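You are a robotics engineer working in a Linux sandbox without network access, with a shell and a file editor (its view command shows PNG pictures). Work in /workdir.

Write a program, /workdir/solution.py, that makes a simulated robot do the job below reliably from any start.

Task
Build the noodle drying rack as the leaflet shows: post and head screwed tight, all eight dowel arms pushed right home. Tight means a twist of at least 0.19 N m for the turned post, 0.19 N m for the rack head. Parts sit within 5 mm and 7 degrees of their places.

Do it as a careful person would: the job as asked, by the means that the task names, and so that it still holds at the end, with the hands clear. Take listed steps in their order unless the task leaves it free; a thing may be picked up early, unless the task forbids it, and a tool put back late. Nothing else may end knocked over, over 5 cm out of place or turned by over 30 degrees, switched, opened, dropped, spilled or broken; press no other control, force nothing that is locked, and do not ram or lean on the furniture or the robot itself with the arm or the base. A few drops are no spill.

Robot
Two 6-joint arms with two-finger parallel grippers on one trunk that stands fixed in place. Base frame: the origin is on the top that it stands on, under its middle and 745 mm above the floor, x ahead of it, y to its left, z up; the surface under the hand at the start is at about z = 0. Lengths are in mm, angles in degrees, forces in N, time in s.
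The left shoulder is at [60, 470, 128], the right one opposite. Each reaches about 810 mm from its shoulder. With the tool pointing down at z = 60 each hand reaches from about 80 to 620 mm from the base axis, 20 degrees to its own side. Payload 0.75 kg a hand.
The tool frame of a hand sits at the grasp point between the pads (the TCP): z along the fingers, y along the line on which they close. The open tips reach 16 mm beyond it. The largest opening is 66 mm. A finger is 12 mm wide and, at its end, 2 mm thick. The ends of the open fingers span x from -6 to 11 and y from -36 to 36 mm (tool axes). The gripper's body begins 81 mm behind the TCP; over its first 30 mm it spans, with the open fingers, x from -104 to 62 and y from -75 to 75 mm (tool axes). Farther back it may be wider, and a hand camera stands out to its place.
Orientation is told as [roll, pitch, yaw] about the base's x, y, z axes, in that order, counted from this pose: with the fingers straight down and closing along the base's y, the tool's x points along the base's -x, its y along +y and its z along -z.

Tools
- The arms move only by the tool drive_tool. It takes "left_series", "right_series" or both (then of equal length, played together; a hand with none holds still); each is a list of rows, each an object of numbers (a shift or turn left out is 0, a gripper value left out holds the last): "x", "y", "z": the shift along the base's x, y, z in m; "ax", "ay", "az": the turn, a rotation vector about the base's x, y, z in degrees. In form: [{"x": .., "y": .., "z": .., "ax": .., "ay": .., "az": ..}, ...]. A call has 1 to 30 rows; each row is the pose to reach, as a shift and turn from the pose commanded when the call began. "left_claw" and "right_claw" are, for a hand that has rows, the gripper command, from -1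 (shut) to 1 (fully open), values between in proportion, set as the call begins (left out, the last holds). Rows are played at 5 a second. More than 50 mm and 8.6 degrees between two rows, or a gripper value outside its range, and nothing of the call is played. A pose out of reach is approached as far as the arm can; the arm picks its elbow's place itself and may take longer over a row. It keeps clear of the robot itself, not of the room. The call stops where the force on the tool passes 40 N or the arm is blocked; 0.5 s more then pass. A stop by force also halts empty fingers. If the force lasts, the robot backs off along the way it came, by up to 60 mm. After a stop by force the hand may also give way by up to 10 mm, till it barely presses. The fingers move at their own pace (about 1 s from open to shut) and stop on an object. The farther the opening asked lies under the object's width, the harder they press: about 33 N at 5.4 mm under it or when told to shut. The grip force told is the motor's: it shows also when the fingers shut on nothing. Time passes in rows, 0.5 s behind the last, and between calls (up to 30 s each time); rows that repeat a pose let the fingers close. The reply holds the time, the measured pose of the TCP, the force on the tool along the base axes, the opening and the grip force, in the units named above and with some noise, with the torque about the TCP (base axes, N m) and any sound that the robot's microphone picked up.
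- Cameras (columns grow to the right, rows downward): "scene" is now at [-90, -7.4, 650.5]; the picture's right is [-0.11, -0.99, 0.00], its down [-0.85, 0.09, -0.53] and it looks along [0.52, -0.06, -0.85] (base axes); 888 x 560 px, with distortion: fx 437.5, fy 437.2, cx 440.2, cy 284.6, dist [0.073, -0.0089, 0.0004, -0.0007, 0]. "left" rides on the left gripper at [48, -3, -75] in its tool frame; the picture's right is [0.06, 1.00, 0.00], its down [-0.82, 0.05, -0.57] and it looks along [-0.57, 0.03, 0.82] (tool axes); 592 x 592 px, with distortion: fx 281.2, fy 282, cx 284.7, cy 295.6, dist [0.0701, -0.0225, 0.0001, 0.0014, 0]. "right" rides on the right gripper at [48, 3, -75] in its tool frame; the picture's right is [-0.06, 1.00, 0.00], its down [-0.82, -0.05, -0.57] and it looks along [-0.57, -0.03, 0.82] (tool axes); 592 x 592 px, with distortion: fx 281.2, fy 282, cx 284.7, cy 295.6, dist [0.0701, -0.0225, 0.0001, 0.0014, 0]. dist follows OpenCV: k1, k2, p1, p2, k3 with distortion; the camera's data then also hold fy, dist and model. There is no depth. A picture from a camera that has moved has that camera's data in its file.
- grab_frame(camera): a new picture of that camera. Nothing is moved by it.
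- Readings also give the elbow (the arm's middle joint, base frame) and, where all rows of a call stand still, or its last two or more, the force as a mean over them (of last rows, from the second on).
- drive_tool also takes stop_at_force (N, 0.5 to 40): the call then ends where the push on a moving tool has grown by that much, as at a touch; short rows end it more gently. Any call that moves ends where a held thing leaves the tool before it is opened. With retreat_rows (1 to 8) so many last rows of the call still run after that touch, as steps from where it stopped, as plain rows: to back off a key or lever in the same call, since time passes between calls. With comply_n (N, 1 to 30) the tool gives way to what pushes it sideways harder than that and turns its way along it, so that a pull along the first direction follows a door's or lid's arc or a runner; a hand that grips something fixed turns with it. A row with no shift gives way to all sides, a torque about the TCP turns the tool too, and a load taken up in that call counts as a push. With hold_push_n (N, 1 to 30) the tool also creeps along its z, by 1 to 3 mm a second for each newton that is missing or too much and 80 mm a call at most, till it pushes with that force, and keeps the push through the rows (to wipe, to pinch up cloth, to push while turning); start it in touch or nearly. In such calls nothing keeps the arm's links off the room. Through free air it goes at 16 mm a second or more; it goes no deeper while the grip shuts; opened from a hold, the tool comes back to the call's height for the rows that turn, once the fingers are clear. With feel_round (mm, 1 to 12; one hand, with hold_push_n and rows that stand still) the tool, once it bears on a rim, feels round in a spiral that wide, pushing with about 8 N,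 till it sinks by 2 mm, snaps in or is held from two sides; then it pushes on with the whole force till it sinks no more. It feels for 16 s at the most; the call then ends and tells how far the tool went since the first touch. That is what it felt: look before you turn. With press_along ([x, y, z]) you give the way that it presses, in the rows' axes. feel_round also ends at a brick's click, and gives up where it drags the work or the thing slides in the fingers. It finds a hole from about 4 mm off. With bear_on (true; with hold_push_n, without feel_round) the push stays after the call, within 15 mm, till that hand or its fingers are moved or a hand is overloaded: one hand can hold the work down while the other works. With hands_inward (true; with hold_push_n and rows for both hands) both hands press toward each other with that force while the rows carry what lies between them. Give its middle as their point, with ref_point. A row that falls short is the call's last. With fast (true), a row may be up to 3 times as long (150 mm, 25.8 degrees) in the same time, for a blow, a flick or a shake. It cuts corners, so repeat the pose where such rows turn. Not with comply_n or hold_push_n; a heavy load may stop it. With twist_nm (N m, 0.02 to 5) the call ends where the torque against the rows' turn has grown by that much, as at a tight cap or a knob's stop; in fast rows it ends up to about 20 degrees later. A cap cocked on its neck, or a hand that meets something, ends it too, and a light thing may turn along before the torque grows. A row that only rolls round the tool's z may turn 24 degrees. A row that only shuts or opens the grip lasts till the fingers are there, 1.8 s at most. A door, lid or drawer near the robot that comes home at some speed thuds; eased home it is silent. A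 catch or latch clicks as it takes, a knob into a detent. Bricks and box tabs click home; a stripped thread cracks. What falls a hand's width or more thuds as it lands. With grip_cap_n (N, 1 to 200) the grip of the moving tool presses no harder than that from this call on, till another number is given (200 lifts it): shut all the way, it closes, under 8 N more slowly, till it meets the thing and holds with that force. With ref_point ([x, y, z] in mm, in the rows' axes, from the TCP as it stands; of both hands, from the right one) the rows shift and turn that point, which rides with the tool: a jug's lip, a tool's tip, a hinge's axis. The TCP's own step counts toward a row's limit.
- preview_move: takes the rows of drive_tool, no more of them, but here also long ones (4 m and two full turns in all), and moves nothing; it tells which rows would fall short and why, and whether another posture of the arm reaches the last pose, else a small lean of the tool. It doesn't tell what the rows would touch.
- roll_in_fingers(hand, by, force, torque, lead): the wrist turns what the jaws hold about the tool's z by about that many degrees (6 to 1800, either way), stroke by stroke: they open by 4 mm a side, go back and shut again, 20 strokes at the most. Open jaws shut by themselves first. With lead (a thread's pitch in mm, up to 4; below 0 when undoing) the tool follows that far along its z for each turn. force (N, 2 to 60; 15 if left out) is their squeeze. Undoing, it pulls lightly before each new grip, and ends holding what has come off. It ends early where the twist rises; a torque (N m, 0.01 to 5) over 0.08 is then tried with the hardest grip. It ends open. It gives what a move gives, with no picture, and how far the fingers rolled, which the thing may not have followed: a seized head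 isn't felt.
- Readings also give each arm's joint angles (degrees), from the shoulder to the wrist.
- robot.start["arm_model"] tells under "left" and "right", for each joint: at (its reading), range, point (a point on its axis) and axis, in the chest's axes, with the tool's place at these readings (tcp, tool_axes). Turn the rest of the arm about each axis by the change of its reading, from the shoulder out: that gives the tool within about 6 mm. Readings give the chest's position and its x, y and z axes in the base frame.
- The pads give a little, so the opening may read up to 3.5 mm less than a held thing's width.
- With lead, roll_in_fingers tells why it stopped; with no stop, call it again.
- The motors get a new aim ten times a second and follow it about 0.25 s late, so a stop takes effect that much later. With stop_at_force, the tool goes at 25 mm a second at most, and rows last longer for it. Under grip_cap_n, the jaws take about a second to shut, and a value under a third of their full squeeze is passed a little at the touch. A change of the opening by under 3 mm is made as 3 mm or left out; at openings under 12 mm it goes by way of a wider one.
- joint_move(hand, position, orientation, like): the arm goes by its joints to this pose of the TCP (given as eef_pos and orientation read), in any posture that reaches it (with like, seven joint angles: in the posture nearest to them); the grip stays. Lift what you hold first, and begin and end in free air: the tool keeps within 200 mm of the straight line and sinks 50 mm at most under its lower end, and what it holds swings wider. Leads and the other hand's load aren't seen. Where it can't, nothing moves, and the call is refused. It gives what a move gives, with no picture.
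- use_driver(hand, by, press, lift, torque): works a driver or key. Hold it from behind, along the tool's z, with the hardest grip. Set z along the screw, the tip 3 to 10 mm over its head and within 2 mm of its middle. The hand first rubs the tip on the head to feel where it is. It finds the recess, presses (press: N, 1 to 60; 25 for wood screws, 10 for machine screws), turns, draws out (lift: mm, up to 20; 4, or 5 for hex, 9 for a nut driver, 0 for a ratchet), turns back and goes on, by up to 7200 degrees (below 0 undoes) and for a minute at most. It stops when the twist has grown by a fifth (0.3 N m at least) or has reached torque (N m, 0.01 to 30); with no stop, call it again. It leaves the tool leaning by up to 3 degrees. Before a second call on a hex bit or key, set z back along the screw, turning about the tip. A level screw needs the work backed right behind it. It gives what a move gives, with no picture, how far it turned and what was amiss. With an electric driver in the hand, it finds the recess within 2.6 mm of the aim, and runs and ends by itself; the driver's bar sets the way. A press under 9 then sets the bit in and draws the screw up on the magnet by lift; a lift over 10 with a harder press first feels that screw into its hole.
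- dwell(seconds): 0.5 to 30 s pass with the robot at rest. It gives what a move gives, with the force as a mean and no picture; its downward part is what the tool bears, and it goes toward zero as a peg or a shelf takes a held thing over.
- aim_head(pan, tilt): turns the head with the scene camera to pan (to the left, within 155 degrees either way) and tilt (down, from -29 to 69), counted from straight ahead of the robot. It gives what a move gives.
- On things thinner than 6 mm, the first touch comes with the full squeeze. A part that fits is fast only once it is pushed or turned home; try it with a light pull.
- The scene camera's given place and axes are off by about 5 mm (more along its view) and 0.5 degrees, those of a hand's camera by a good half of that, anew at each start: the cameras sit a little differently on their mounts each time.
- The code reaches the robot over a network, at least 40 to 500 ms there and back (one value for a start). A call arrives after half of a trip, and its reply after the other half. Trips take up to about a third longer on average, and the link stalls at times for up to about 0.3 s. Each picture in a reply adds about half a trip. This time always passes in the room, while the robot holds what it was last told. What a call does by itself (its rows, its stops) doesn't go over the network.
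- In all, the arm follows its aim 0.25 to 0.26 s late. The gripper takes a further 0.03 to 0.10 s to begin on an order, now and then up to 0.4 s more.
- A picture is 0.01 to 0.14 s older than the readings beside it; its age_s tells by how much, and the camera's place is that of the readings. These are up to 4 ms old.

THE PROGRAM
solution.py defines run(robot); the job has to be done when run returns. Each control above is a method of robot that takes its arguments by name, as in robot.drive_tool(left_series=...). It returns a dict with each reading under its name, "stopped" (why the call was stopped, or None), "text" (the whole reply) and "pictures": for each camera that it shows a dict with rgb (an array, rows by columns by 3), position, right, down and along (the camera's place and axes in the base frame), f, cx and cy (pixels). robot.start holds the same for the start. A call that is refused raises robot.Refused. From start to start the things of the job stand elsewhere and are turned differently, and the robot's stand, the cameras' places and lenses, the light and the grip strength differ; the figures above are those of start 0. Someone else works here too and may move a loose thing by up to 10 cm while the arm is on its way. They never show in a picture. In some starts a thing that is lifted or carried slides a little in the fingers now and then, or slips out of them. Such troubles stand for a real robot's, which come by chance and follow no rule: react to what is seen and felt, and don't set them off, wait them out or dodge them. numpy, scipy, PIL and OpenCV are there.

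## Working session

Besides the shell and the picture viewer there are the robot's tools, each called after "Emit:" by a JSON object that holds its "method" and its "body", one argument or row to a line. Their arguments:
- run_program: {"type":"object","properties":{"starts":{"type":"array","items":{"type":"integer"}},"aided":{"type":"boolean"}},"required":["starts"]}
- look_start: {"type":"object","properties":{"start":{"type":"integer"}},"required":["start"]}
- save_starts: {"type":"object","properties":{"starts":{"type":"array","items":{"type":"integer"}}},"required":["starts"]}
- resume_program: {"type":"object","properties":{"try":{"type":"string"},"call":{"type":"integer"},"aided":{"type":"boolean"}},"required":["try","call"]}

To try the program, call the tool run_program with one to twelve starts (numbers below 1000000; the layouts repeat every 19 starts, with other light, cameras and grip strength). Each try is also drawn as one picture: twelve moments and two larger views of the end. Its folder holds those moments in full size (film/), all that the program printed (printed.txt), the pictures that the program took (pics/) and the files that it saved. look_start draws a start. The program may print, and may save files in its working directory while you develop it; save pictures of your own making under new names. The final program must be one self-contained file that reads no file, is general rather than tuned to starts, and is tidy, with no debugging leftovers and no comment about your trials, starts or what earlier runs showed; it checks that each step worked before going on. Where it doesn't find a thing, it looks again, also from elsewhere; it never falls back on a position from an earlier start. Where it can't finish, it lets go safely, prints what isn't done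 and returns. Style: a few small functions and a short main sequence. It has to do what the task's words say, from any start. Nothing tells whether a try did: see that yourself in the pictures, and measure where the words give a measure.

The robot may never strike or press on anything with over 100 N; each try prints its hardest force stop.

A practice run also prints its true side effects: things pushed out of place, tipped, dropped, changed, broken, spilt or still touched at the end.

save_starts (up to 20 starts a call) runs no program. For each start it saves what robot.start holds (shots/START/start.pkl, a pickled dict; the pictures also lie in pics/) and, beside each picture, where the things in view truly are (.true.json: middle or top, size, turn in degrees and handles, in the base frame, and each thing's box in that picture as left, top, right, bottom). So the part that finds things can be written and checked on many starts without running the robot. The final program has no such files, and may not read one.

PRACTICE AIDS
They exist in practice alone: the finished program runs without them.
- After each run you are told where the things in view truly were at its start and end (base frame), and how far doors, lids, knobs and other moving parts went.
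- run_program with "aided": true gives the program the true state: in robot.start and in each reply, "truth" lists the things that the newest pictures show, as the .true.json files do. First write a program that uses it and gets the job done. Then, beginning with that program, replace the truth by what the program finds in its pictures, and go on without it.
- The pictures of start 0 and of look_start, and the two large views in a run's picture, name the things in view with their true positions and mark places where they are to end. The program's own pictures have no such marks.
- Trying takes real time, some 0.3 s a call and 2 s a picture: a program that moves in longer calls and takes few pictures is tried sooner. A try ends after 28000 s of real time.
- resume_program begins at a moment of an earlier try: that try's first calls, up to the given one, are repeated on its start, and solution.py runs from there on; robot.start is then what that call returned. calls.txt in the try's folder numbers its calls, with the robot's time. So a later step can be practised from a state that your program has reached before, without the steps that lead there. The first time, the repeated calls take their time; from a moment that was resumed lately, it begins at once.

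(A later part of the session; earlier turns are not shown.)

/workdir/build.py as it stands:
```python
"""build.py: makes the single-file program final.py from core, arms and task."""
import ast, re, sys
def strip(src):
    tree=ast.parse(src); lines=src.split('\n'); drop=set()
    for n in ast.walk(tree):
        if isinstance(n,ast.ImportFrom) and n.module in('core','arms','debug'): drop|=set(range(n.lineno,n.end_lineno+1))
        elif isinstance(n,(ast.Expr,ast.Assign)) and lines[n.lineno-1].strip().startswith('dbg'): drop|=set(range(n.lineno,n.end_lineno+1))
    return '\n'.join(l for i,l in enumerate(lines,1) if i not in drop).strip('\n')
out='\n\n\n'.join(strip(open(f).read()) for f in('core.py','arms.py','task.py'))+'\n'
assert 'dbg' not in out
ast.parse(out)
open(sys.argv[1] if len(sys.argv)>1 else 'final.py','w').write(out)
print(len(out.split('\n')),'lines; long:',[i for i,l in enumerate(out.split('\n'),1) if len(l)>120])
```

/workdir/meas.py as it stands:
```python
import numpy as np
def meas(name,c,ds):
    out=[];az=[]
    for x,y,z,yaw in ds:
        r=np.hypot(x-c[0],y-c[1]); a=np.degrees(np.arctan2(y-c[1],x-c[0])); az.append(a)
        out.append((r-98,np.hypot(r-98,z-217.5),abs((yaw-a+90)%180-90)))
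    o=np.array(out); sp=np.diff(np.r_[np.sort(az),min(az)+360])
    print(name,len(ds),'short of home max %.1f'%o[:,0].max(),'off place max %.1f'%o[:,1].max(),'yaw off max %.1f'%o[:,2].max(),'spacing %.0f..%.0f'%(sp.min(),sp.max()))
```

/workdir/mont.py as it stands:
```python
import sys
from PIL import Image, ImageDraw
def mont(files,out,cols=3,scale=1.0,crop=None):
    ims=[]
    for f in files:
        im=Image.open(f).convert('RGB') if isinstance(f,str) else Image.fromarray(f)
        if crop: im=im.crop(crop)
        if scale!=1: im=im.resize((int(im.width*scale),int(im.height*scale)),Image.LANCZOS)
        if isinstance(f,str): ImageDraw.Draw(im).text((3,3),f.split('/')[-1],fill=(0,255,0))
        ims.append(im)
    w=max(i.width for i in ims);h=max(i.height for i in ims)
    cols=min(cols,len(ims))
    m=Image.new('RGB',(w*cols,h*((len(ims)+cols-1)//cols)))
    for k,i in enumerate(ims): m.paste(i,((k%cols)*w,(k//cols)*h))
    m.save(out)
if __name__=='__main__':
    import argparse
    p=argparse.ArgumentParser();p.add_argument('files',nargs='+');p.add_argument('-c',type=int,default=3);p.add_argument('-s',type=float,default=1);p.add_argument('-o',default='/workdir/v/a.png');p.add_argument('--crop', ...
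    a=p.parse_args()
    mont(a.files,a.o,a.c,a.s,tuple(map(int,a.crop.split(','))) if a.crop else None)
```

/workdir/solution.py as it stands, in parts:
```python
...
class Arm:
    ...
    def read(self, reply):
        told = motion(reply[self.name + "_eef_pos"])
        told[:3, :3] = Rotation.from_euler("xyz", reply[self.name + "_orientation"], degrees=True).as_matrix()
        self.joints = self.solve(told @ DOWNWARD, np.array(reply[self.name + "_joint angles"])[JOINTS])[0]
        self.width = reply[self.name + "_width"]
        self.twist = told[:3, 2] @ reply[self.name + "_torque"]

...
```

Emit:
{"method": "resume_program", "body": {
  "try": "044_start113",
  "call": 826,
  "aided": true
}}

```text
start 113: the program ran to its end; ended at 1297 s after 46 calls; force stops 0; side effects: nr hub is still touched; picture: runs/048_start113/film.png
truly, at the start (base frame, mm): noodle rack foot middle [281.0, -12.0, 20.0], turned 150.0 degrees; dowel arm middle [128.0, 322.0, 20.0], turned 10.0 degrees; dowel arm middle [135.0, 280.0, 20.0], turned 10.0 degrees; dowel arm middle [142.0, 237.0, 20.0], turned 10.0 degrees; dowel arm middle [150.0, 193.0, 20.0], turned 10.0 degrees; dowel arm middle [213.0, -244.0, 20.0], turned 38.0 degrees; dowel arm middle [239.0, -278.0, 20.0], turned 38.0 degrees; dowel arm middle [266.0, -312.0, 20.0], turned 38.0 degrees; dowel arm middle [292.0, -346.0, 20.0], turned 38.0 degrees; turned post middle [522.0, 341.0, 23.0], turned -114.0 degrees; rack head middle [418.0, -258.0, 28.0], turned -179.0 degrees; dowel rest middle [253.0, -296.0, 10.0], turned -52.0 degrees; dowel rest middle [139.0, 257.0, 10.0], turned -80.0 degrees; rack leaflet middle [588.0, -407.0, 133.0], turned -90.0 degrees
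truly, at the end (base frame, mm): noodle rack foot middle [257.0, -39.0, 20.0], turned 53.0 degrees; dowel arm middle [219.0, 52.0, 214.0], turned 113.0 degrees; dowel arm middle [166.0, -2.0, 214.0], turned -22.0 degrees; dowel arm middle [166.0, -77.0, 214.0], turned 23.0 degrees; dowel arm middle [221.0, -131.0, 214.0], turned 69.0 degrees; dowel arm middle [291.0, 53.0, 214.0], turned -109.0 degrees; dowel arm middle [347.0, 1.0, 214.0], turned -156.0 degrees; dowel arm middle [349.0, -75.0, 214.0], turned 159.0 degrees; dowel arm middle [296.0, -129.0, 214.0], turned 114.0 degrees; turned post middle [257.0, -39.0, 121.0], turned -140.0 degrees; rack head middle [257.0, -39.0, 229.0], turned -22.0 degrees; dowel rest middle [249.0, -291.0, 10.0], turned -53.0 degrees; dowel rest middle [138.0, 262.0, 10.0], turned -81.0 degrees; fine semolina bag middle [615.0, 520.0, 85.0], turned -80.0 degrees
free [np.float64(0.02), np.float64(0.0), np.float64(0.06), np.float64(-0.07), np.float64(-0.0), np.float64(-0.03)] foot 53 post-foot 165 head-post 97
[np.float64(-0.32), np.float64(-0.38)] foot 53 post-foot 166 head-post 97
[np.float64(-0.4), np.float64(-0.37)] foot 53 post-foot 167 head-post 100
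[np.float64(-0.31), np.float64(-0.29)] foot 53 post-foot 167 head-post 105
[np.float64(-0.26), np.float64(-0.27)] foot 53 post-foot 167 head-post 109
[np.float64(-0.21), np.float64(-0.18)] foot 53 post-foot 167 head-post 113
[np.float64(-0.12), np.float64(-0.16)] foot 53 post-foot 167 head-post 118
```

```bash
cd /workdir && python build.py solution.py && python -c "import solution" && cp solution.py old/solution_049.py && diff old/solution_044.py solution.py; grep -n -E "dbg|debug|open\(|pickle|truth|print\(" solution.py; python -c "print([n%19 for n in (103,105,116,117,118,1014,2004,3017,4002,5017)])"
```

```text
1456 lines; long: []
915c915
<         self.tight, self.seated, self.misses, self.repeats = set(), set(), [], 0
---
>         self.tight, self.seated, self.misses, self.lifted, self.repeats = set(), set(), [], [], 0
1002,1003c1002,1006
< def grasps(arm, part):
<     """The ways to take a part: a cost, the part's pose turned about its axis or end for end, and the grasp on it."""
---
> def grasps(bench, arm, part):
>     """The ways to take a part: a cost, the part's pose turned about its axis or end for end, and the grasp on it.
> 
>     A dowel that has fallen back shifted along its rest is taken near where its middle was, between the rails.
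>     """
1009c1012,1013
<     height, deepest, headroom = (105, 15, 22) if part.shape is POST else (100, 10, 15 if part.middle[2] > 13 else 7)
---
>     usual, deepest, headroom = (105, 15, 22) if part.shape is POST else (100, 10, 15 if part.middle[2] > 13 else 7)
>     first = next((place for place in bench.lifted if norm(place - part.middle) < 40), part.middle)
1017c1021,1022
<                 yield cost + abs(roll) / 10, turned, grasp_at(height, lean, back)
---
>                 height = np.clip(apply(inv(part.pose @ turned), first)[2] + 28, 80, usual)
>                 yield cost + abs(roll) / 10 + (usual - height) / 5, turned, grasp_at(height, lean, back)
1031c1036
<     for cost, turned, grasp in sorted(grasps(arm, part), key=lambda way: way[0]):
---
>     for cost, turned, grasp in sorted(grasps(bench, arm, part), key=lambda way: way[0]):
1090a1096
>     bench.lifted += [part.middle] * (shape is DOWEL)
429:def footprint(shape, angle):
448:    answers = np.array([cv2.filter2D(wood, -1, footprint(shape, angle)) for angle in angles])
1426:                print("Trouble:", trouble)
1436:            print("Trouble:", trouble)
1453:            print("Not done:", ", ".join(name for name, _, _ in STEPS[i:]))
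1455:    print("The rack is built.")
[8, 10, 2, 3, 4, 7, 9, 15, 12, 1]
```

Emit:
{"method": "run_program", "body": {
  "starts": [103,105,116,117,118,1014,2004,3017,4002,5017]
}}

```text
start 103: the program ran to its end; ended at 1233 s after 747 calls; force stops 0; side effects: none; picture: runs/049_start103/film.png
truly, at the start (base frame, mm): noodle rack foot middle [264.0, 54.0, 20.0], turned 150.0 degrees; dowel arm middle [268.0, 397.0, 20.0], turned -11.0 degrees; dowel arm middle [260.0, 355.0, 20.0], turned -11.0 degrees; dowel arm middle [251.0, 313.0, 20.0], turned -11.0 degrees; dowel arm middle [243.0, 269.0, 20.0], turned -11.0 degrees; dowel arm middle [192.0, -161.0, 20.0], turned 8.0 degrees; dowel arm middle [198.0, -204.0, 20.0], turned 8.0 degrees; dowel arm middle [204.0, -247.0, 20.0], turned 8.0 degrees; dowel arm middle [209.0, -289.0, 20.0], turned 8.0 degrees; turned post middle [472.0, 385.0, 23.0], turned 119.0 degrees; rack head middle [454.0, -244.0, 28.0], turned 172.0 degrees; dowel rest middle [201.0, -226.0, 10.0], turned -82.0 degrees; dowel rest middle [255.0, 333.0, 10.0], turned -101.0 degrees; rack leaflet middle [639.0, -366.0, 133.0], turned -88.0 degrees
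truly, at the end (base frame, mm): noodle rack foot middle [260.0, 53.0, 20.0], turned 4.0 degrees; dowel arm middle [260.0, 151.0, 214.0], turned -90.0 degrees; dowel arm middle [329.0, 122.0, 214.0], turned -135.0 degrees; dowel arm middle [358.0, 53.0, 214.0], turned -179.0 degrees; dowel arm middle [330.0, -17.0, 214.0], turned 135.0 degrees; dowel arm middle [189.0, 121.0, 214.0], turned -44.0 degrees; dowel arm middle [161.0, 51.0, 214.0], turned 1.0 degrees; dowel arm middle [191.0, -18.0, 214.0], turned 46.0 degrees; dowel arm middle [261.0, -46.0, 214.0], turned -89.0 degrees; turned post middle [260.0, 53.0, 121.0], turned -64.0 degrees; rack head middle [260.0, 53.0, 229.0], turned 45.0 degrees; dowel rest middle [256.0, 338.0, 10.0], turned -102.0 degrees
The rack is built.

start 105: the program ran to its end; ended at 1370 s after 828 calls; force stops 0; side effects: none; picture: runs/049_start105/film.png
truly, at the start (base frame, mm): noodle rack foot middle [176.0, 18.0, 20.0], turned -106.0 degrees; dowel arm middle [176.0, 314.0, 20.0], turned -34.0 degrees; dowel arm middle [151.0, 278.0, 20.0], turned -34.0 degrees; dowel arm middle [127.0, 243.0, 20.0], turned -34.0 degrees; dowel arm middle [102.0, 206.0, 20.0], turned -34.0 degrees; dowel arm middle [146.0, -163.0, 20.0], turned 0.0 degrees; dowel arm middle [146.0, -206.0, 20.0], turned 0.0 degrees; dowel arm middle [146.0, -249.0, 20.0], turned 0.0 degrees; dowel arm middle [146.0, -292.0, 20.0], turned 0.0 degrees; turned post middle [412.0, 241.0, 23.0], turned -171.0 degrees; rack head middle [284.0, -320.0, 28.0], turned 179.0 degrees; rack leaflet middle [481.0, -423.0, 133.0], turned -91.0 degrees; dowel rest middle [146.0, -228.0, 10.0], turned -90.0 degrees; dowel rest middle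 [139.0, 260.0, 10.0], turned -124.0 degrees
truly, at the end (base frame, mm): noodle rack foot middle [259.0, 38.0, 20.0], turned 141.0 degrees; dowel arm middle [259.0, 136.0, 214.0], turned 90.0 degrees; dowel arm middle [328.0, 108.0, 214.0], turned -135.0 degrees; dowel arm middle [357.0, 39.0, 214.0], turned -179.0 degrees; dowel arm middle [330.0, -31.0, 214.0], turned 137.0 degrees; dowel arm middle [187.0, 105.0, 214.0], turned -43.0 degrees; dowel arm middle [160.0, 35.0, 214.0], turned 2.0 degrees; dowel arm middle [190.0, -33.0, 214.0], turned 46.0 degrees; dowel arm middle [260.0, -61.0, 214.0], turned -89.0 degrees; turned post middle [259.0, 38.0, 121.0], turned -37.0 degrees; rack head middle [259.0, 38.0, 229.0], turned 90.0 degrees; rack leaflet middle [481.0, -423.0, 133.0], turned -91.0 degrees; fine semolina bag middle [515.0, 520.0, 85.0], turned -80.0 degrees
The rack is built.

start 116: the program ran to its end; ended at 1400 s after 806 calls; force stops 0; side effects: none; picture: runs/049_start116/film.png
truly, at the start (base frame, mm): noodle rack foot middle [268.0, 41.0, 20.0], turned 90.0 degrees; dowel arm middle [186.0, 337.0, 20.0], turned -9.0 degrees; dowel arm middle [179.0, 295.0, 20.0], turned -9.0 degrees; dowel arm middle [172.0, 252.0, 20.0], turned -9.0 degrees; dowel arm middle [165.0, 208.0, 20.0], turned -9.0 degrees; dowel arm middle [236.0, -227.0, 20.0], turned 20.0 degrees; dowel arm middle [251.0, -268.0, 20.0], turned 20.0 degrees; dowel arm middle [266.0, -308.0, 20.0], turned 20.0 degrees; dowel arm middle [281.0, -348.0, 20.0], turned 20.0 degrees; turned post middle [368.0, 283.0, 23.0], turned 92.0 degrees; rack head middle [422.0, -374.0, 28.0], turned 85.0 degrees; dowel rest middle [259.0, -289.0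, 10.0], turned -70.0 degrees; rack leaflet middle [586.0, -410.0, 133.0], turned -90.0 degrees; dowel rest middle [176.0, 272.0, 10.0], turned -99.0 degrees
truly, at the end (base frame, mm): noodle rack foot middle [268.0, 42.0, 20.0], turned -165.0 degrees; dowel arm middle [267.0, 140.0, 214.0], turned 90.0 degrees; dowel arm middle [197.0, 110.0, 214.0], turned 136.0 degrees; dowel arm middle [170.0, 40.0, 214.0], turned 1.0 degrees; dowel arm middle [201.0, -30.0, 214.0], turned -133.0 degrees; dowel arm middle [335.0, 114.0, 214.0], turned -132.0 degrees; dowel arm middle [367.0, 44.0, 214.0], turned -178.0 degrees; dowel arm middle [340.0, -26.0, 214.0], turned 136.0 degrees; dowel arm middle [270.0, -56.0, 214.0], turned 91.0 degrees; turned post middle [268.0, 42.0, 121.0], turned -174.0 degrees; rack head middle [268.0, 42.0, 229.0], turned -134.0 degrees; dowel rest middle [259.0, -289.0, 10.0], turned -70.0 degrees; rack leaflet middle [586.0, -410.0, 133.0], turned -90.0 degrees; fine semolina bag middle [615.0, 520.0, 85.0], turned -80.0 degrees; dowel rest middle [175.0, 271.0, 10.0], turned -99.0 degrees
Trouble: the dowel slipped out of the left hand
The rack is built.

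start 117: the program ran to its end; ended at 1235 s after 790 calls; force stops 0; side effects: none; picture: runs/049_start117/film.png
truly, at the start (base frame, mm): noodle rack foot middle [194.0, 15.0, 20.0], turned 15.0 degrees; dowel arm middle [145.0, 308.0, 20.0], turned -14.0 degrees; dowel arm middle [134.0, 266.0, 20.0], turned -14.0 degrees; dowel arm middle [124.0, 225.0, 20.0], turned -14.0 degrees; dowel arm middle [113.0, 181.0, 20.0], turned -14.0 degrees; dowel arm middle [82.0, -186.0, 20.0], turned 16.0 degrees; dowel arm middle [94.0, -227.0, 20.0], turned 16.0 degrees; dowel arm middle [106.0, -269.0, 20.0], turned 16.0 degrees; dowel arm middle [119.0, -310.0, 20.0], turned 16.0 degrees; turned post middle [364.0, 432.0, 23.0], turned 45.0 degrees; rack head middle [283.0, -248.0, 28.0], turned 159.0 degrees; rack leaflet middle [490.0, -400.0, 133.0], turned -88.0 degrees; dowel rest middle [129.0, 245.0, 10.0], turned -104.0 degrees; dowel rest middle [100.0, -249.0, 10.0], turned -74.0 degrees
truly, at the end (base frame, mm): noodle rack foot middle [208.0, -17.0, 20.0], turned -112.0 degrees; dowel arm middle [279.0, 52.0, 214.0], turned 44.0 degrees; dowel arm middle [210.0, 82.0, 214.0], turned -91.0 degrees; dowel arm middle [307.0, -17.0, 214.0], turned 180.0 degrees; dowel arm middle [278.0, -87.0, 214.0], turned 135.0 degrees; dowel arm middle [138.0, 52.0, 214.0], turned -44.0 degrees; dowel arm middle [110.0, -16.0, 214.0], turned 0.0 degrees; dowel arm middle [138.0, -85.0, 214.0], turned -136.0 degrees; dowel arm middle [208.0, -115.0, 214.0], turned -90.0 degrees; turned post middle [208.0, -17.0, 121.0], turned -42.0 degrees; rack head middle [208.0, -17.0, 229.0], turned 44.0 degrees; fine semolina bag middle [515.0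, 520.0, 85.0], turned -80.0 degrees; rack leaflet middle [490.0, -400.0, 133.0], turned -88.0 degrees
Trouble: the dowel slipped out of the left hand
The rack is built.

start 118: the program ran to its end; ended at 1319 s after 806 calls; force stops 0; side effects: none; picture: runs/049_start118/film.png
truly, at the start (base frame, mm): noodle rack foot middle [245.0, -58.0, 20.0], turned 105.0 degrees; dowel arm middle [196.0, 287.0, 20.0], turned 18.0 degrees; dowel arm middle [209.0, 247.0, 20.0], turned 18.0 degrees; dowel arm middle [222.0, 206.0, 20.0], turned 18.0 degrees; dowel arm middle [237.0, 163.0, 20.0], turned 18.0 degrees; dowel arm middle [290.0, -254.0, 20.0], turned -35.0 degrees; dowel arm middle [265.0, -289.0, 20.0], turned -35.0 degrees; dowel arm middle [240.0, -324.0, 20.0], turned -35.0 degrees; dowel arm middle [215.0, -360.0, 20.0], turned -35.0 degrees; turned post middle [548.0, 282.0, 23.0], turned 63.0 degrees; rack head middle [422.0, -324.0, 28.0], turned 175.0 degrees; dowel rest middle [216.0, 225.0, 10.0], turned -72.0 degrees; dowel rest middle [252.0, -308.0, 10.0], turned -125.0 degrees; rack leaflet middle [596.0, -436.0, 133.0], turned -89.0 degrees
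truly, at the end (base frame, mm): noodle rack foot middle [240.0, -58.0, 20.0], turned -140.0 degrees; dowel arm middle [240.0, 40.0, 214.0], turned -90.0 degrees; dowel arm middle [169.0, 10.0, 214.0], turned -44.0 degrees; dowel arm middle [142.0, -59.0, 214.0], turned 1.0 degrees; dowel arm middle [172.0, -130.0, 214.0], turned 47.0 degrees; dowel arm middle [308.0, 13.0, 214.0], turned -133.0 degrees; dowel arm middle [339.0, -56.0, 214.0], turned -178.0 degrees; dowel arm middle [311.0, -127.0, 214.0], turned 136.0 degrees; dowel arm middle [242.0, -157.0, 214.0], turned -89.0 degrees; turned post middle [240.0, -58.0, 121.0], turned -121.0 degrees; rack head middle [240.0, -58.0, 229.0], turned -45.0 degrees; dowel rest middle [253.0, -306.0, 10.0], turned -125.0 degrees; rack leaflet middle [596.0, -436.0, 133.0], turned -89.0 degrees; fine semolina bag middle [615.0, 470.0, 85.0], turned -80.0 degrees
The rack is built.

start 1014: the program ran to its end; ended at 1380 s after 847 calls; force stops 0; side effects: none; picture: runs/049_start1014/film.png
truly, at the start (base frame, mm): noodle rack foot middle [227.0, 10.0, 20.0], turned 68.0 degrees; dowel arm middle [224.0, 349.0, 20.0], turned -22.0 degrees; dowel arm middle [208.0, 310.0, 20.0], turned -22.0 degrees; dowel arm middle [191.0, 270.0, 20.0], turned -22.0 degrees; dowel arm middle [174.0, 228.0, 20.0], turned -22.0 degrees; dowel arm middle [166.0, -178.0, 20.0], turned -9.0 degrees; dowel arm middle [159.0, -220.0, 20.0], turned -9.0 degrees; dowel arm middle [152.0, -263.0, 20.0], turned -9.0 degrees; dowel arm middle [146.0, -305.0, 20.0], turned -9.0 degrees; turned post middle [516.0, 237.0, 23.0], turned -16.0 degrees; rack head middle [400.0, -330.0, 28.0], turned -168.0 degrees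; dowel rest middle [156.0, -242.0, 10.0], turned -99.0 degrees; dowel rest middle [199.0, 289.0, 10.0], turned -112.0 degrees; rack leaflet middle [597.0, -395.0, 133.0], turned -89.0 degrees
truly, at the end (base frame, mm): noodle rack foot middle [227.0, 17.0, 20.0], turned -32.0 degrees; dowel arm middle [228.0, 116.0, 214.0], turned 89.0 degrees; dowel arm middle [157.0, 88.0, 214.0], turned -45.0 degrees; dowel arm middle [128.0, 18.0, 214.0], turned 0.0 degrees; dowel arm middle [157.0, -53.0, 214.0], turned 46.0 degrees; dowel arm middle [296.0, 87.0, 214.0], turned -134.0 degrees; dowel arm middle [325.0, 18.0, 214.0], turned -179.0 degrees; dowel arm middle [296.0, -53.0, 214.0], turned 135.0 degrees; dowel arm middle [227.0, -81.0, 214.0], turned -89.0 degrees; turned post middle [227.0, 17.0, 121.0], turned -29.0 degrees; rack head middle [227.0, 17.0, 229.0], turned -46.0 degrees; dowel rest middle [199.0, 288.0, 10.0], turned -112.0 degrees; fine semolina bag middle [615.0, 520.0, 85.0], turned -80.0 degrees; rack leaflet middle [597.0, -395.0, 133.0], turned -89.0 degrees
The rack is built.

start 2004: the program ran to its end; ended at 1733 s after 885 calls; force stops 0; side effects: none; picture: runs/049_start2004/film.png
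truly, at the start (base frame, mm): noodle rack foot middle [321.0, -138.0, 20.0], turned 1.0 degrees; dowel arm middle [274.0, 224.0, 20.0], turned -29.0 degrees; dowel arm middle [253.0, 186.0, 20.0], turned -29.0 degrees; dowel arm middle [233.0, 149.0, 20.0], turned -29.0 degrees; dowel arm middle [211.0, 109.0, 20.0], turned -29.0 degrees; dowel arm middle [217.0, -332.0, 20.0], turned 18.0 degrees; dowel arm middle [231.0, -373.0, 20.0], turned 18.0 degrees; dowel arm middle [244.0, -413.0, 20.0], turned 18.0 degrees; dowel arm middle [258.0, -454.0, 20.0], turned 18.0 degrees; turned post middle [565.0, 297.0, 23.0], turned 62.0 degrees; rack head middle [393.0, -388.0, 28.0], turned 179.0 degrees; fine semolina bag middle [615.0, 420.0, 85.0], turned -80.0 degrees; dowel rest middle [238.0, -394.0, 10.0], turned -72.0 degrees; dowel rest middle [243.0, 167.0, 10.0], turned -119.0 degrees; rack leaflet middle [591.0, -514.0, 133.0], turned -88.0 degrees
truly, at the end (base frame, mm): noodle rack foot middle [218.0, -69.0, 20.0], turned 174.0 degrees; dowel arm middle [287.0, 1.0, 214.0], turned -135.0 degrees; dowel arm middle [317.0, -69.0, 214.0], turned -180.0 degrees; dowel arm middle [217.0, -168.0, 214.0], turned 89.0 degrees; dowel arm middle [289.0, -138.0, 214.0], turned 135.0 degrees; dowel arm middle [219.0, 29.0, 214.0], turned 89.0 degrees; dowel arm middle [148.0, -1.0, 214.0], turned 136.0 degrees; dowel arm middle [120.0, -70.0, 214.0], turned -180.0 degrees; dowel arm middle [150.0, -140.0, 214.0], turned -134.0 degrees; turned post middle [218.0, -69.0, 121.0], turned 144.0 degrees; rack head middle [218.0, -69.0, 229.0], turned 45.0 degrees; dowel rest middle [237.0, -392.0, 10.0], turned -71.0 degrees; rack leaflet middle [591.0, -514.0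, 133.0], turned -88.0 degrees; fine semolina bag middle [615.0, 420.0, 85.0], turned -80.0 degrees
The rack is built.

start 3017: the program ran to its end; ended at 1316 s after 876 calls; force stops 0; side effects: none; picture: runs/049_start3017/film.png
truly, at the start (base frame, mm): noodle rack foot middle [535.0, 260.0, 20.0], turned -102.0 degrees; dowel arm middle [197.0, 275.0, 20.0], turned -3.0 degrees; dowel arm middle [194.0, 232.0, 20.0], turned -3.0 degrees; dowel arm middle [191.0, 189.0, 20.0], turned -3.0 degrees; dowel arm middle [189.0, 144.0, 20.0], turned -3.0 degrees; dowel arm middle [305.0, -140.0, 20.0], turned -7.0 degrees; dowel arm middle [300.0, -183.0, 20.0], turned -7.0 degrees; dowel arm middle [295.0, -226.0, 20.0], turned -7.0 degrees; dowel arm middle [290.0, -268.0, 20.0], turned -7.0 degrees; turned post middle [396.0, 499.0, 23.0], turned -102.0 degrees; rack head middle [464.0, -247.0, 28.0], turned 177.0 degrees; dowel rest middle [297.0, -205.0, 10.0], turned -97.0 degrees; dowel rest middle [193.0, 210.0, 10.0], turned -93.0 degrees
truly, at the end (base frame, mm): noodle rack foot middle [217.0, 23.0, 20.0], turned -111.0 degrees; dowel arm middle [220.0, 121.0, 214.0], turned -91.0 degrees; dowel arm middle [288.0, 91.0, 214.0], turned -136.0 degrees; dowel arm middle [316.0, 20.0, 214.0], turned 178.0 degrees; dowel arm middle [285.0, -48.0, 214.0], turned 134.0 degrees; dowel arm middle [150.0, 95.0, 214.0], turned -47.0 degrees; dowel arm middle [119.0, 24.0, 214.0], turned -1.0 degrees; dowel arm middle [147.0, -46.0, 214.0], turned 44.0 degrees; dowel arm middle [216.0, -75.0, 214.0], turned 89.0 degrees; turned post middle [217.0, 23.0, 121.0], turned 84.0 degrees; rack head middle [217.0, 23.0, 229.0],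 turned 44.0 degrees
The rack is built.

start 4002: the program ran to its end; ended at 1256 s after 828 calls; force stops 0; side effects: none; picture: runs/049_start4002/film.png
truly, at the start (base frame, mm): noodle rack foot middle [217.0, 10.0, 20.0], turned 136.0 degrees; dowel arm middle [182.0, 330.0, 20.0], turned -20.0 degrees; dowel arm middle [167.0, 290.0, 20.0], turned -20.0 degrees; dowel arm middle [152.0, 249.0, 20.0], turned -20.0 degrees; dowel arm middle [137.0, 207.0, 20.0], turned -20.0 degrees; dowel arm middle [186.0, -205.0, 20.0], turned -21.0 degrees; dowel arm middle [171.0, -245.0, 20.0], turned -21.0 degrees; dowel arm middle [155.0, -285.0, 20.0], turned -21.0 degrees; dowel arm middle [139.0, -325.0, 20.0], turned -21.0 degrees; turned post middle [415.0, 338.0, 23.0], turned 64.0 degrees; rack head middle [320.0, -270.0, 28.0], turned 180.0 degrees; dowel rest middle [163.0, -266.0, 10.0], turned -111.0 degrees; rack leaflet middle [481.0, -376.0, 133.0], turned -89.0 degrees; dowel rest middle [159.0, 269.0, 10.0], turned -110.0 degrees
truly, at the end (base frame, mm): noodle rack foot middle [219.0, 17.0, 20.0], turned 140.0 degrees; dowel arm middle [224.0, 115.0, 214.0], turned 87.0 degrees; dowel arm middle [292.0, 83.0, 214.0], turned 42.0 degrees; dowel arm middle [317.0, 12.0, 214.0], turned 177.0 degrees; dowel arm middle [284.0, -56.0, 214.0], turned 131.0 degrees; dowel arm middle [153.0, 91.0, 214.0], turned -48.0 degrees; dowel arm middle [120.0, 22.0, 214.0], turned -3.0 degrees; dowel arm middle [147.0, -50.0, 214.0], turned 43.0 degrees; dowel arm middle [215.0, -81.0, 214.0], turned -92.0 degrees; turned post middle [219.0, 17.0, 121.0], turned 70.0 degrees; rack head middle [219.0, 17.0, 229.0], turned 42.0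 degrees; fine semolina bag middle [515.0, 520.0, 85.0], turned -80.0 degrees; rack leaflet middle [481.0, -376.0, 133.0], turned -89.0 degrees; dowel rest middle [162.0, -268.0, 10.0], turned -111.0 degrees
The rack is built.

start 5017: the program ran to its end; ended at 1208 s after 803 calls; force stops 0; side effects: none; picture: runs/049_start5017/film.png
truly, at the start (base frame, mm): noodle rack foot middle [203.0, 40.0, 20.0], turned 87.0 degrees; dowel arm middle [191.0, 313.0, 20.0], turned -7.0 degrees; dowel arm middle [186.0, 271.0, 20.0], turned -7.0 degrees; dowel arm middle [181.0, 228.0, 20.0], turned -7.0 degrees; dowel arm middle [176.0, 183.0, 20.0], turned -7.0 degrees; dowel arm middle [166.0, -112.0, 20.0], turned -6.0 degrees; dowel arm middle [161.0, -155.0, 20.0], turned -6.0 degrees; dowel arm middle [157.0, -198.0, 20.0], turned -6.0 degrees; dowel arm middle [152.0, -241.0, 20.0], turned -6.0 degrees; turned post middle [562.0, 317.0, 23.0], turned -145.0 degrees; rack head middle [338.0, -219.0, 28.0], turned 172.0 degrees; dowel rest middle [184.0, 248.0, 10.0], turned -97.0 degrees; dowel rest middle [159.0, -177.0, 10.0], turned -96.0 degrees; rack leaflet middle [587.0, -374.0, 133.0], turned -88.0 degrees
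truly, at the end (base frame, mm): noodle rack foot middle [214.0, 34.0, 20.0], turned -153.0 degrees; dowel arm middle [215.0, 132.0, 214.0], turned 90.0 degrees; dowel arm middle [146.0, 104.0, 214.0], turned -46.0 degrees; dowel arm middle [116.0, 34.0, 214.0], turned 180.0 degrees; dowel arm middle [146.0, -37.0, 214.0], turned 46.0 degrees; dowel arm middle [284.0, 104.0, 214.0], turned 45.0 degrees; dowel arm middle [313.0, 33.0, 214.0], turned 180.0 degrees; dowel arm middle [284.0, -36.0, 214.0], turned 134.0 degrees; dowel arm middle [214.0, -65.0, 214.0], turned 90.0 degrees; turned post middle [214.0, 34.0, 121.0], turned -170.0 degrees; rack head middle [214.0, 34.0, 229.0], turned -45.0 degrees; fine semolina bag middle [615.0, 520.0, 85.0], turned -80.0 degrees; rack leaflet middle [587.0, -374.0, 133.0], turned -88.0 degrees
The rack is built.
```

```bash
cd /workdir && cmp solution.py old/solution_049.py && cmp solution.py runs/049_start103/solution.py && echo "solution.py is the tested file" && python - <<'E'
from meas import meas
meas(103,(260,53),[(260,151,214,-90),(329,122,214,-135),(358,53,214,-179),(330,-17,214,135),(189,121,214,-44),(161,51,214,1),(191,-18,214,46),(261,-46,214,-89)])
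meas(105,(259,38),[(259,136,214,90),(328,108,214,-135),(357,39,214,-179),(330,-31,214,137),(187,105,214,-43),(160,35,214,2),(190,-33,214,46),(260,-61,214,-89)])
meas(116,(268,42),[(267,140,214,90),(197,110,214,136),(170,40,214,1),(201,-30,214,-133),(335,114,214,-132),(367,44,214,-178),(340,-26,214,136),(270,-56,214,91)])
meas(117,(208,-17),[(279,52,214,44),(210,82,214,-91),(307,-17,214,180),(278,-87,214,135),(138,52,214,-44),(110,-16,214,0),(138,-85,214,-136),(208,-115,214,-90)])
meas(118,(240,-58),[(240,40,214,-90),(169,10,214,-44),(142,-59,214,1),(172,-130,214,47),(308,13,214,-133),(339,-56,214,-178),(311,-127,214,136),(242,-157,214,-89)])
meas(1014,(227,17),[(228,116,214,89),(157,88,214,-45),(128,18,214,0),(157,-53,214,46),(296,87,214,-134),(325,18,214,-179),(296,-53,214,135),(227,-81,214,-89)])
meas(2004,(218,-69),[(287,1,214,-135),(317,-69,214,-180),(217,-168,214,89),(289,-138,214,135),(219,29,214,89),(148,-1,214,136),(120,-70,214,-180),(150,-140,214,-134)])
meas(3017,(217,23),[(220,121,214,-91),(288,91,214,-136),(316,20,214,178),(285,-48,214,134),(150,95,214,-47),(119,24,214,-1),(147,-46,214,44),(216,-75,214,89)])
meas(4002,(219,17),[(224,115,214,87),(292,83,214,42),(317,12,214,177),(284,-56,214,131),(153,91,214,-48),(120,22,214,-3),(147,-50,214,43),(215,-81,214,-92)])
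meas(5017,(214,34),[(215,132,214,90),(146,104,214,-46),(116,34,214,180),(146,-37,214,46),(284,104,214,45),(313,33,214,180),(284,-36,214,134),(214,-65,214,90)])
import glob
from mont import mont
from PIL import Image, ImageDraw
import numpy as np
ims=[]
for s in (103,105,116,117,118,1014,2004,3017,4002,5017):
    im=Image.open(sorted(glob.glob(f'runs/049_start{s}/film/*.png'))[-1]).convert('RGB'); im=im.resize((500,int(500*im.height/im.width)),Image.LANCZOS); ImageDraw.Draw(im).text((4,4),str(s),fill=(0,255,0)); ims.append(np.array(im))
for s in (116,117):
    fs=sorted(glob.glob(f'runs/049_start{s}/pics/*.png'),key=lambda f:int(f.split('/')[-1].split('_')[0]))
    print(s,' '.join(f.split('/')[-1].replace('.png','').replace('_scene','s').replace('_left','l').replace('_right','r') for f in fs[45:]))
mont(ims,'v/a.png',4)
E
```

```text
solution.py is the tested file
103 8 short of home max 1.0 off place max 3.6 yaw off max 1.0 spacing 44..46
105 8 short of home max 1.0 off place max 3.7 yaw off max 1.2 spacing 44..47
116 8 short of home max 1.0 off place max 3.6 yaw off max 0.9 spacing 44..46
117 8 short of home max 1.0 off place max 3.6 yaw off max 0.6 spacing 44..47
118 8 short of home max 1.0 off place max 3.6 yaw off max 0.8 spacing 44..46
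1014 8 short of home max 1.7 off place max 3.9 yaw off max 1.0 spacing 44..46
2004 8 short of home max 1.0 off place max 3.6 yaw off max 0.8 spacing 43..46
3017 8 short of home max 1.0 off place max 3.7 yaw off max 0.8 spacing 44..46
4002 8 short of home max 1.2 off place max 3.7 yaw off max 0.7 spacing 44..46
5017 8 short of home max 1.0 off place max 3.6 yaw off max 1.0 spacing 44..46
116 297s 300l 305r 312l 325s 328l 333r 339l 343l 345l 356s 359l 364r 369l 375l 377l 388s 389l 392s 393l 401s 402l 407r 411r 413r 424s 425r 427s 428r 438s 439r 456s 459l 464r 470l 485s 488l 493r 498l 502l 504l 516s 517l 520s 521l 529s 530l 535r 539r 541r 553s 554r 556s 557r 568s 569r 586s 589l 594r 600l 615s 618l 623r 628l 632l 634l 647s 648l 651s 652l 660s 661l 666r 671r 673r 684s 685r 687s 688r 696s 697r 714s 717l 722r 728l 742s 745l 750r 755l 760l 762l 773s 774l 777s 778l 787s 788l 793r 797r 799r 813s 814r 816s 817r 825s 826r 843s 846l 851r
117 243s 247r 307s 308s 311l 316r 322l 326l 328l 340s 341l 343s 344l 352s 353l 358r 362r 364r 376s 377r 380s 381r 389s 390r 407s 410l 415r 421r 437s 440l 445r 450l 454l 457l 469s 470l 473s 474l 482s 483l 488r 492r 494r 504s 505r 508s 509r 517s 518r 535s 538l 543r 549r 564s 567l 572r 577l 581l 583l 595s 598l 603r 608l 612l 614l 626s 627l 629s 630l 641s 642l 647r 651r 653r 664s 665r 668s 669r 677s 678r 695s 698l 703r 709r 723s 726l 731r 736l 741l 743l 754s 755l 757s 758l 767s 768l 773r 777r 779r 790s 791r 794s 795r 804s 805r 822s 825l 830r
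```

View /workdir/v/a.png

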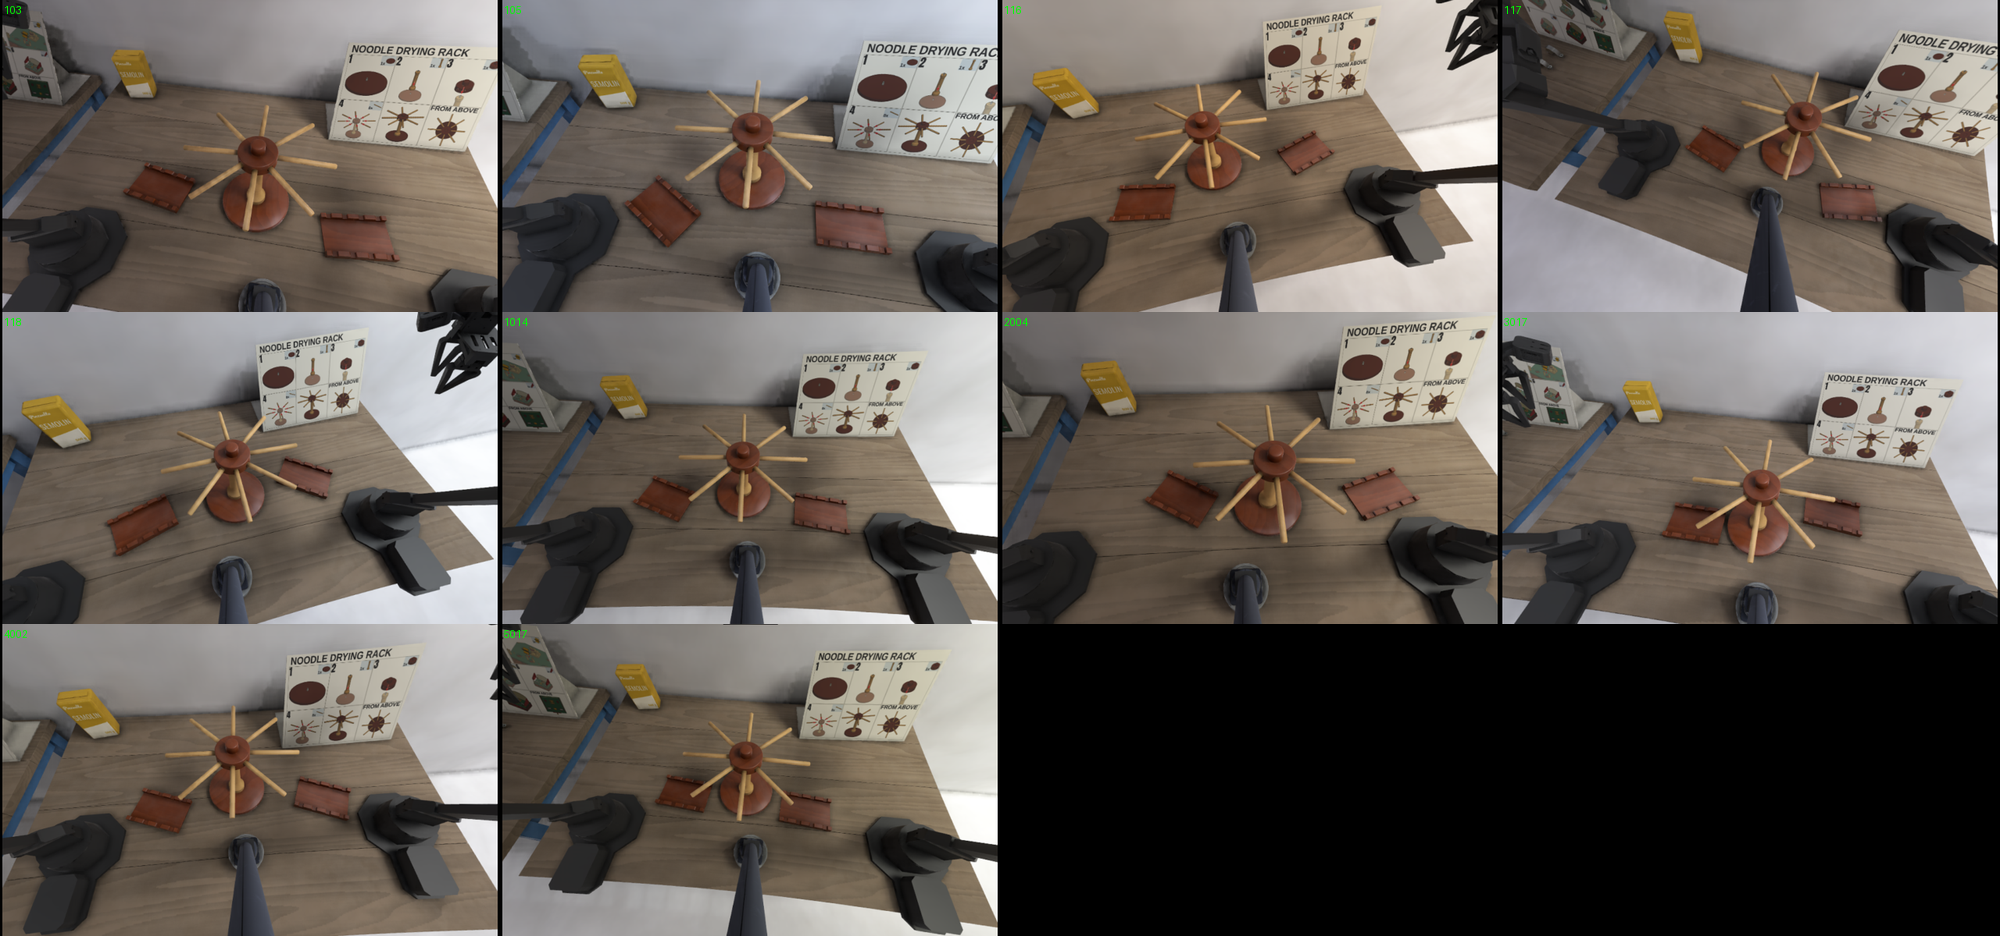

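```bash
cd /workdir && cmp solution.py old/solution_049.py && echo same && wc -l solution.py && python -c "import ast;ast.parse(open('solution.py').read());print('parses')" && grep -nE "open\(|truth|pickle|imwrite|imread|np\.load|np\.save" solution.py; ls
```

```text
same
1455 solution.py
parses
__pycache__
arms.py
arms_old.py
ba.py
build.py
core.py
debug.py
dev.py
ed.py
errm.py
exp.py
exp_old.py
final.py
geo.py
kin.py
meas.py
mk.sh
mont.py
old
pfr.py
pics
plot.py
runs
sfm.py
shots
solution.py
start0
sumr.py
t1.py
t10.py
t11.py
t12.py
t13.py
t14.py
t15.py
t16.py
t17.py
t18.py
t19.py
t2.py
t20.py
t21.py
t22.py
t23.py
t24.py
t3.py
t4.py
t5.py
t6.py
t7.py
t8.py
t9.py
t_c.py
t_c2.py
t_c3.py
t_c4.py
t_c5.py
t_c6.py
t_cal.py
t_dow.py
t_f.py
t_find.py
t_head.py
t_k.py
t_lay.py
t_leaf.py
t_plan.py
t_plan2.py
t_prof.py
task.py
v
vis.py
x1.py
x2.py
x3.py
x4.py
x5.py
```

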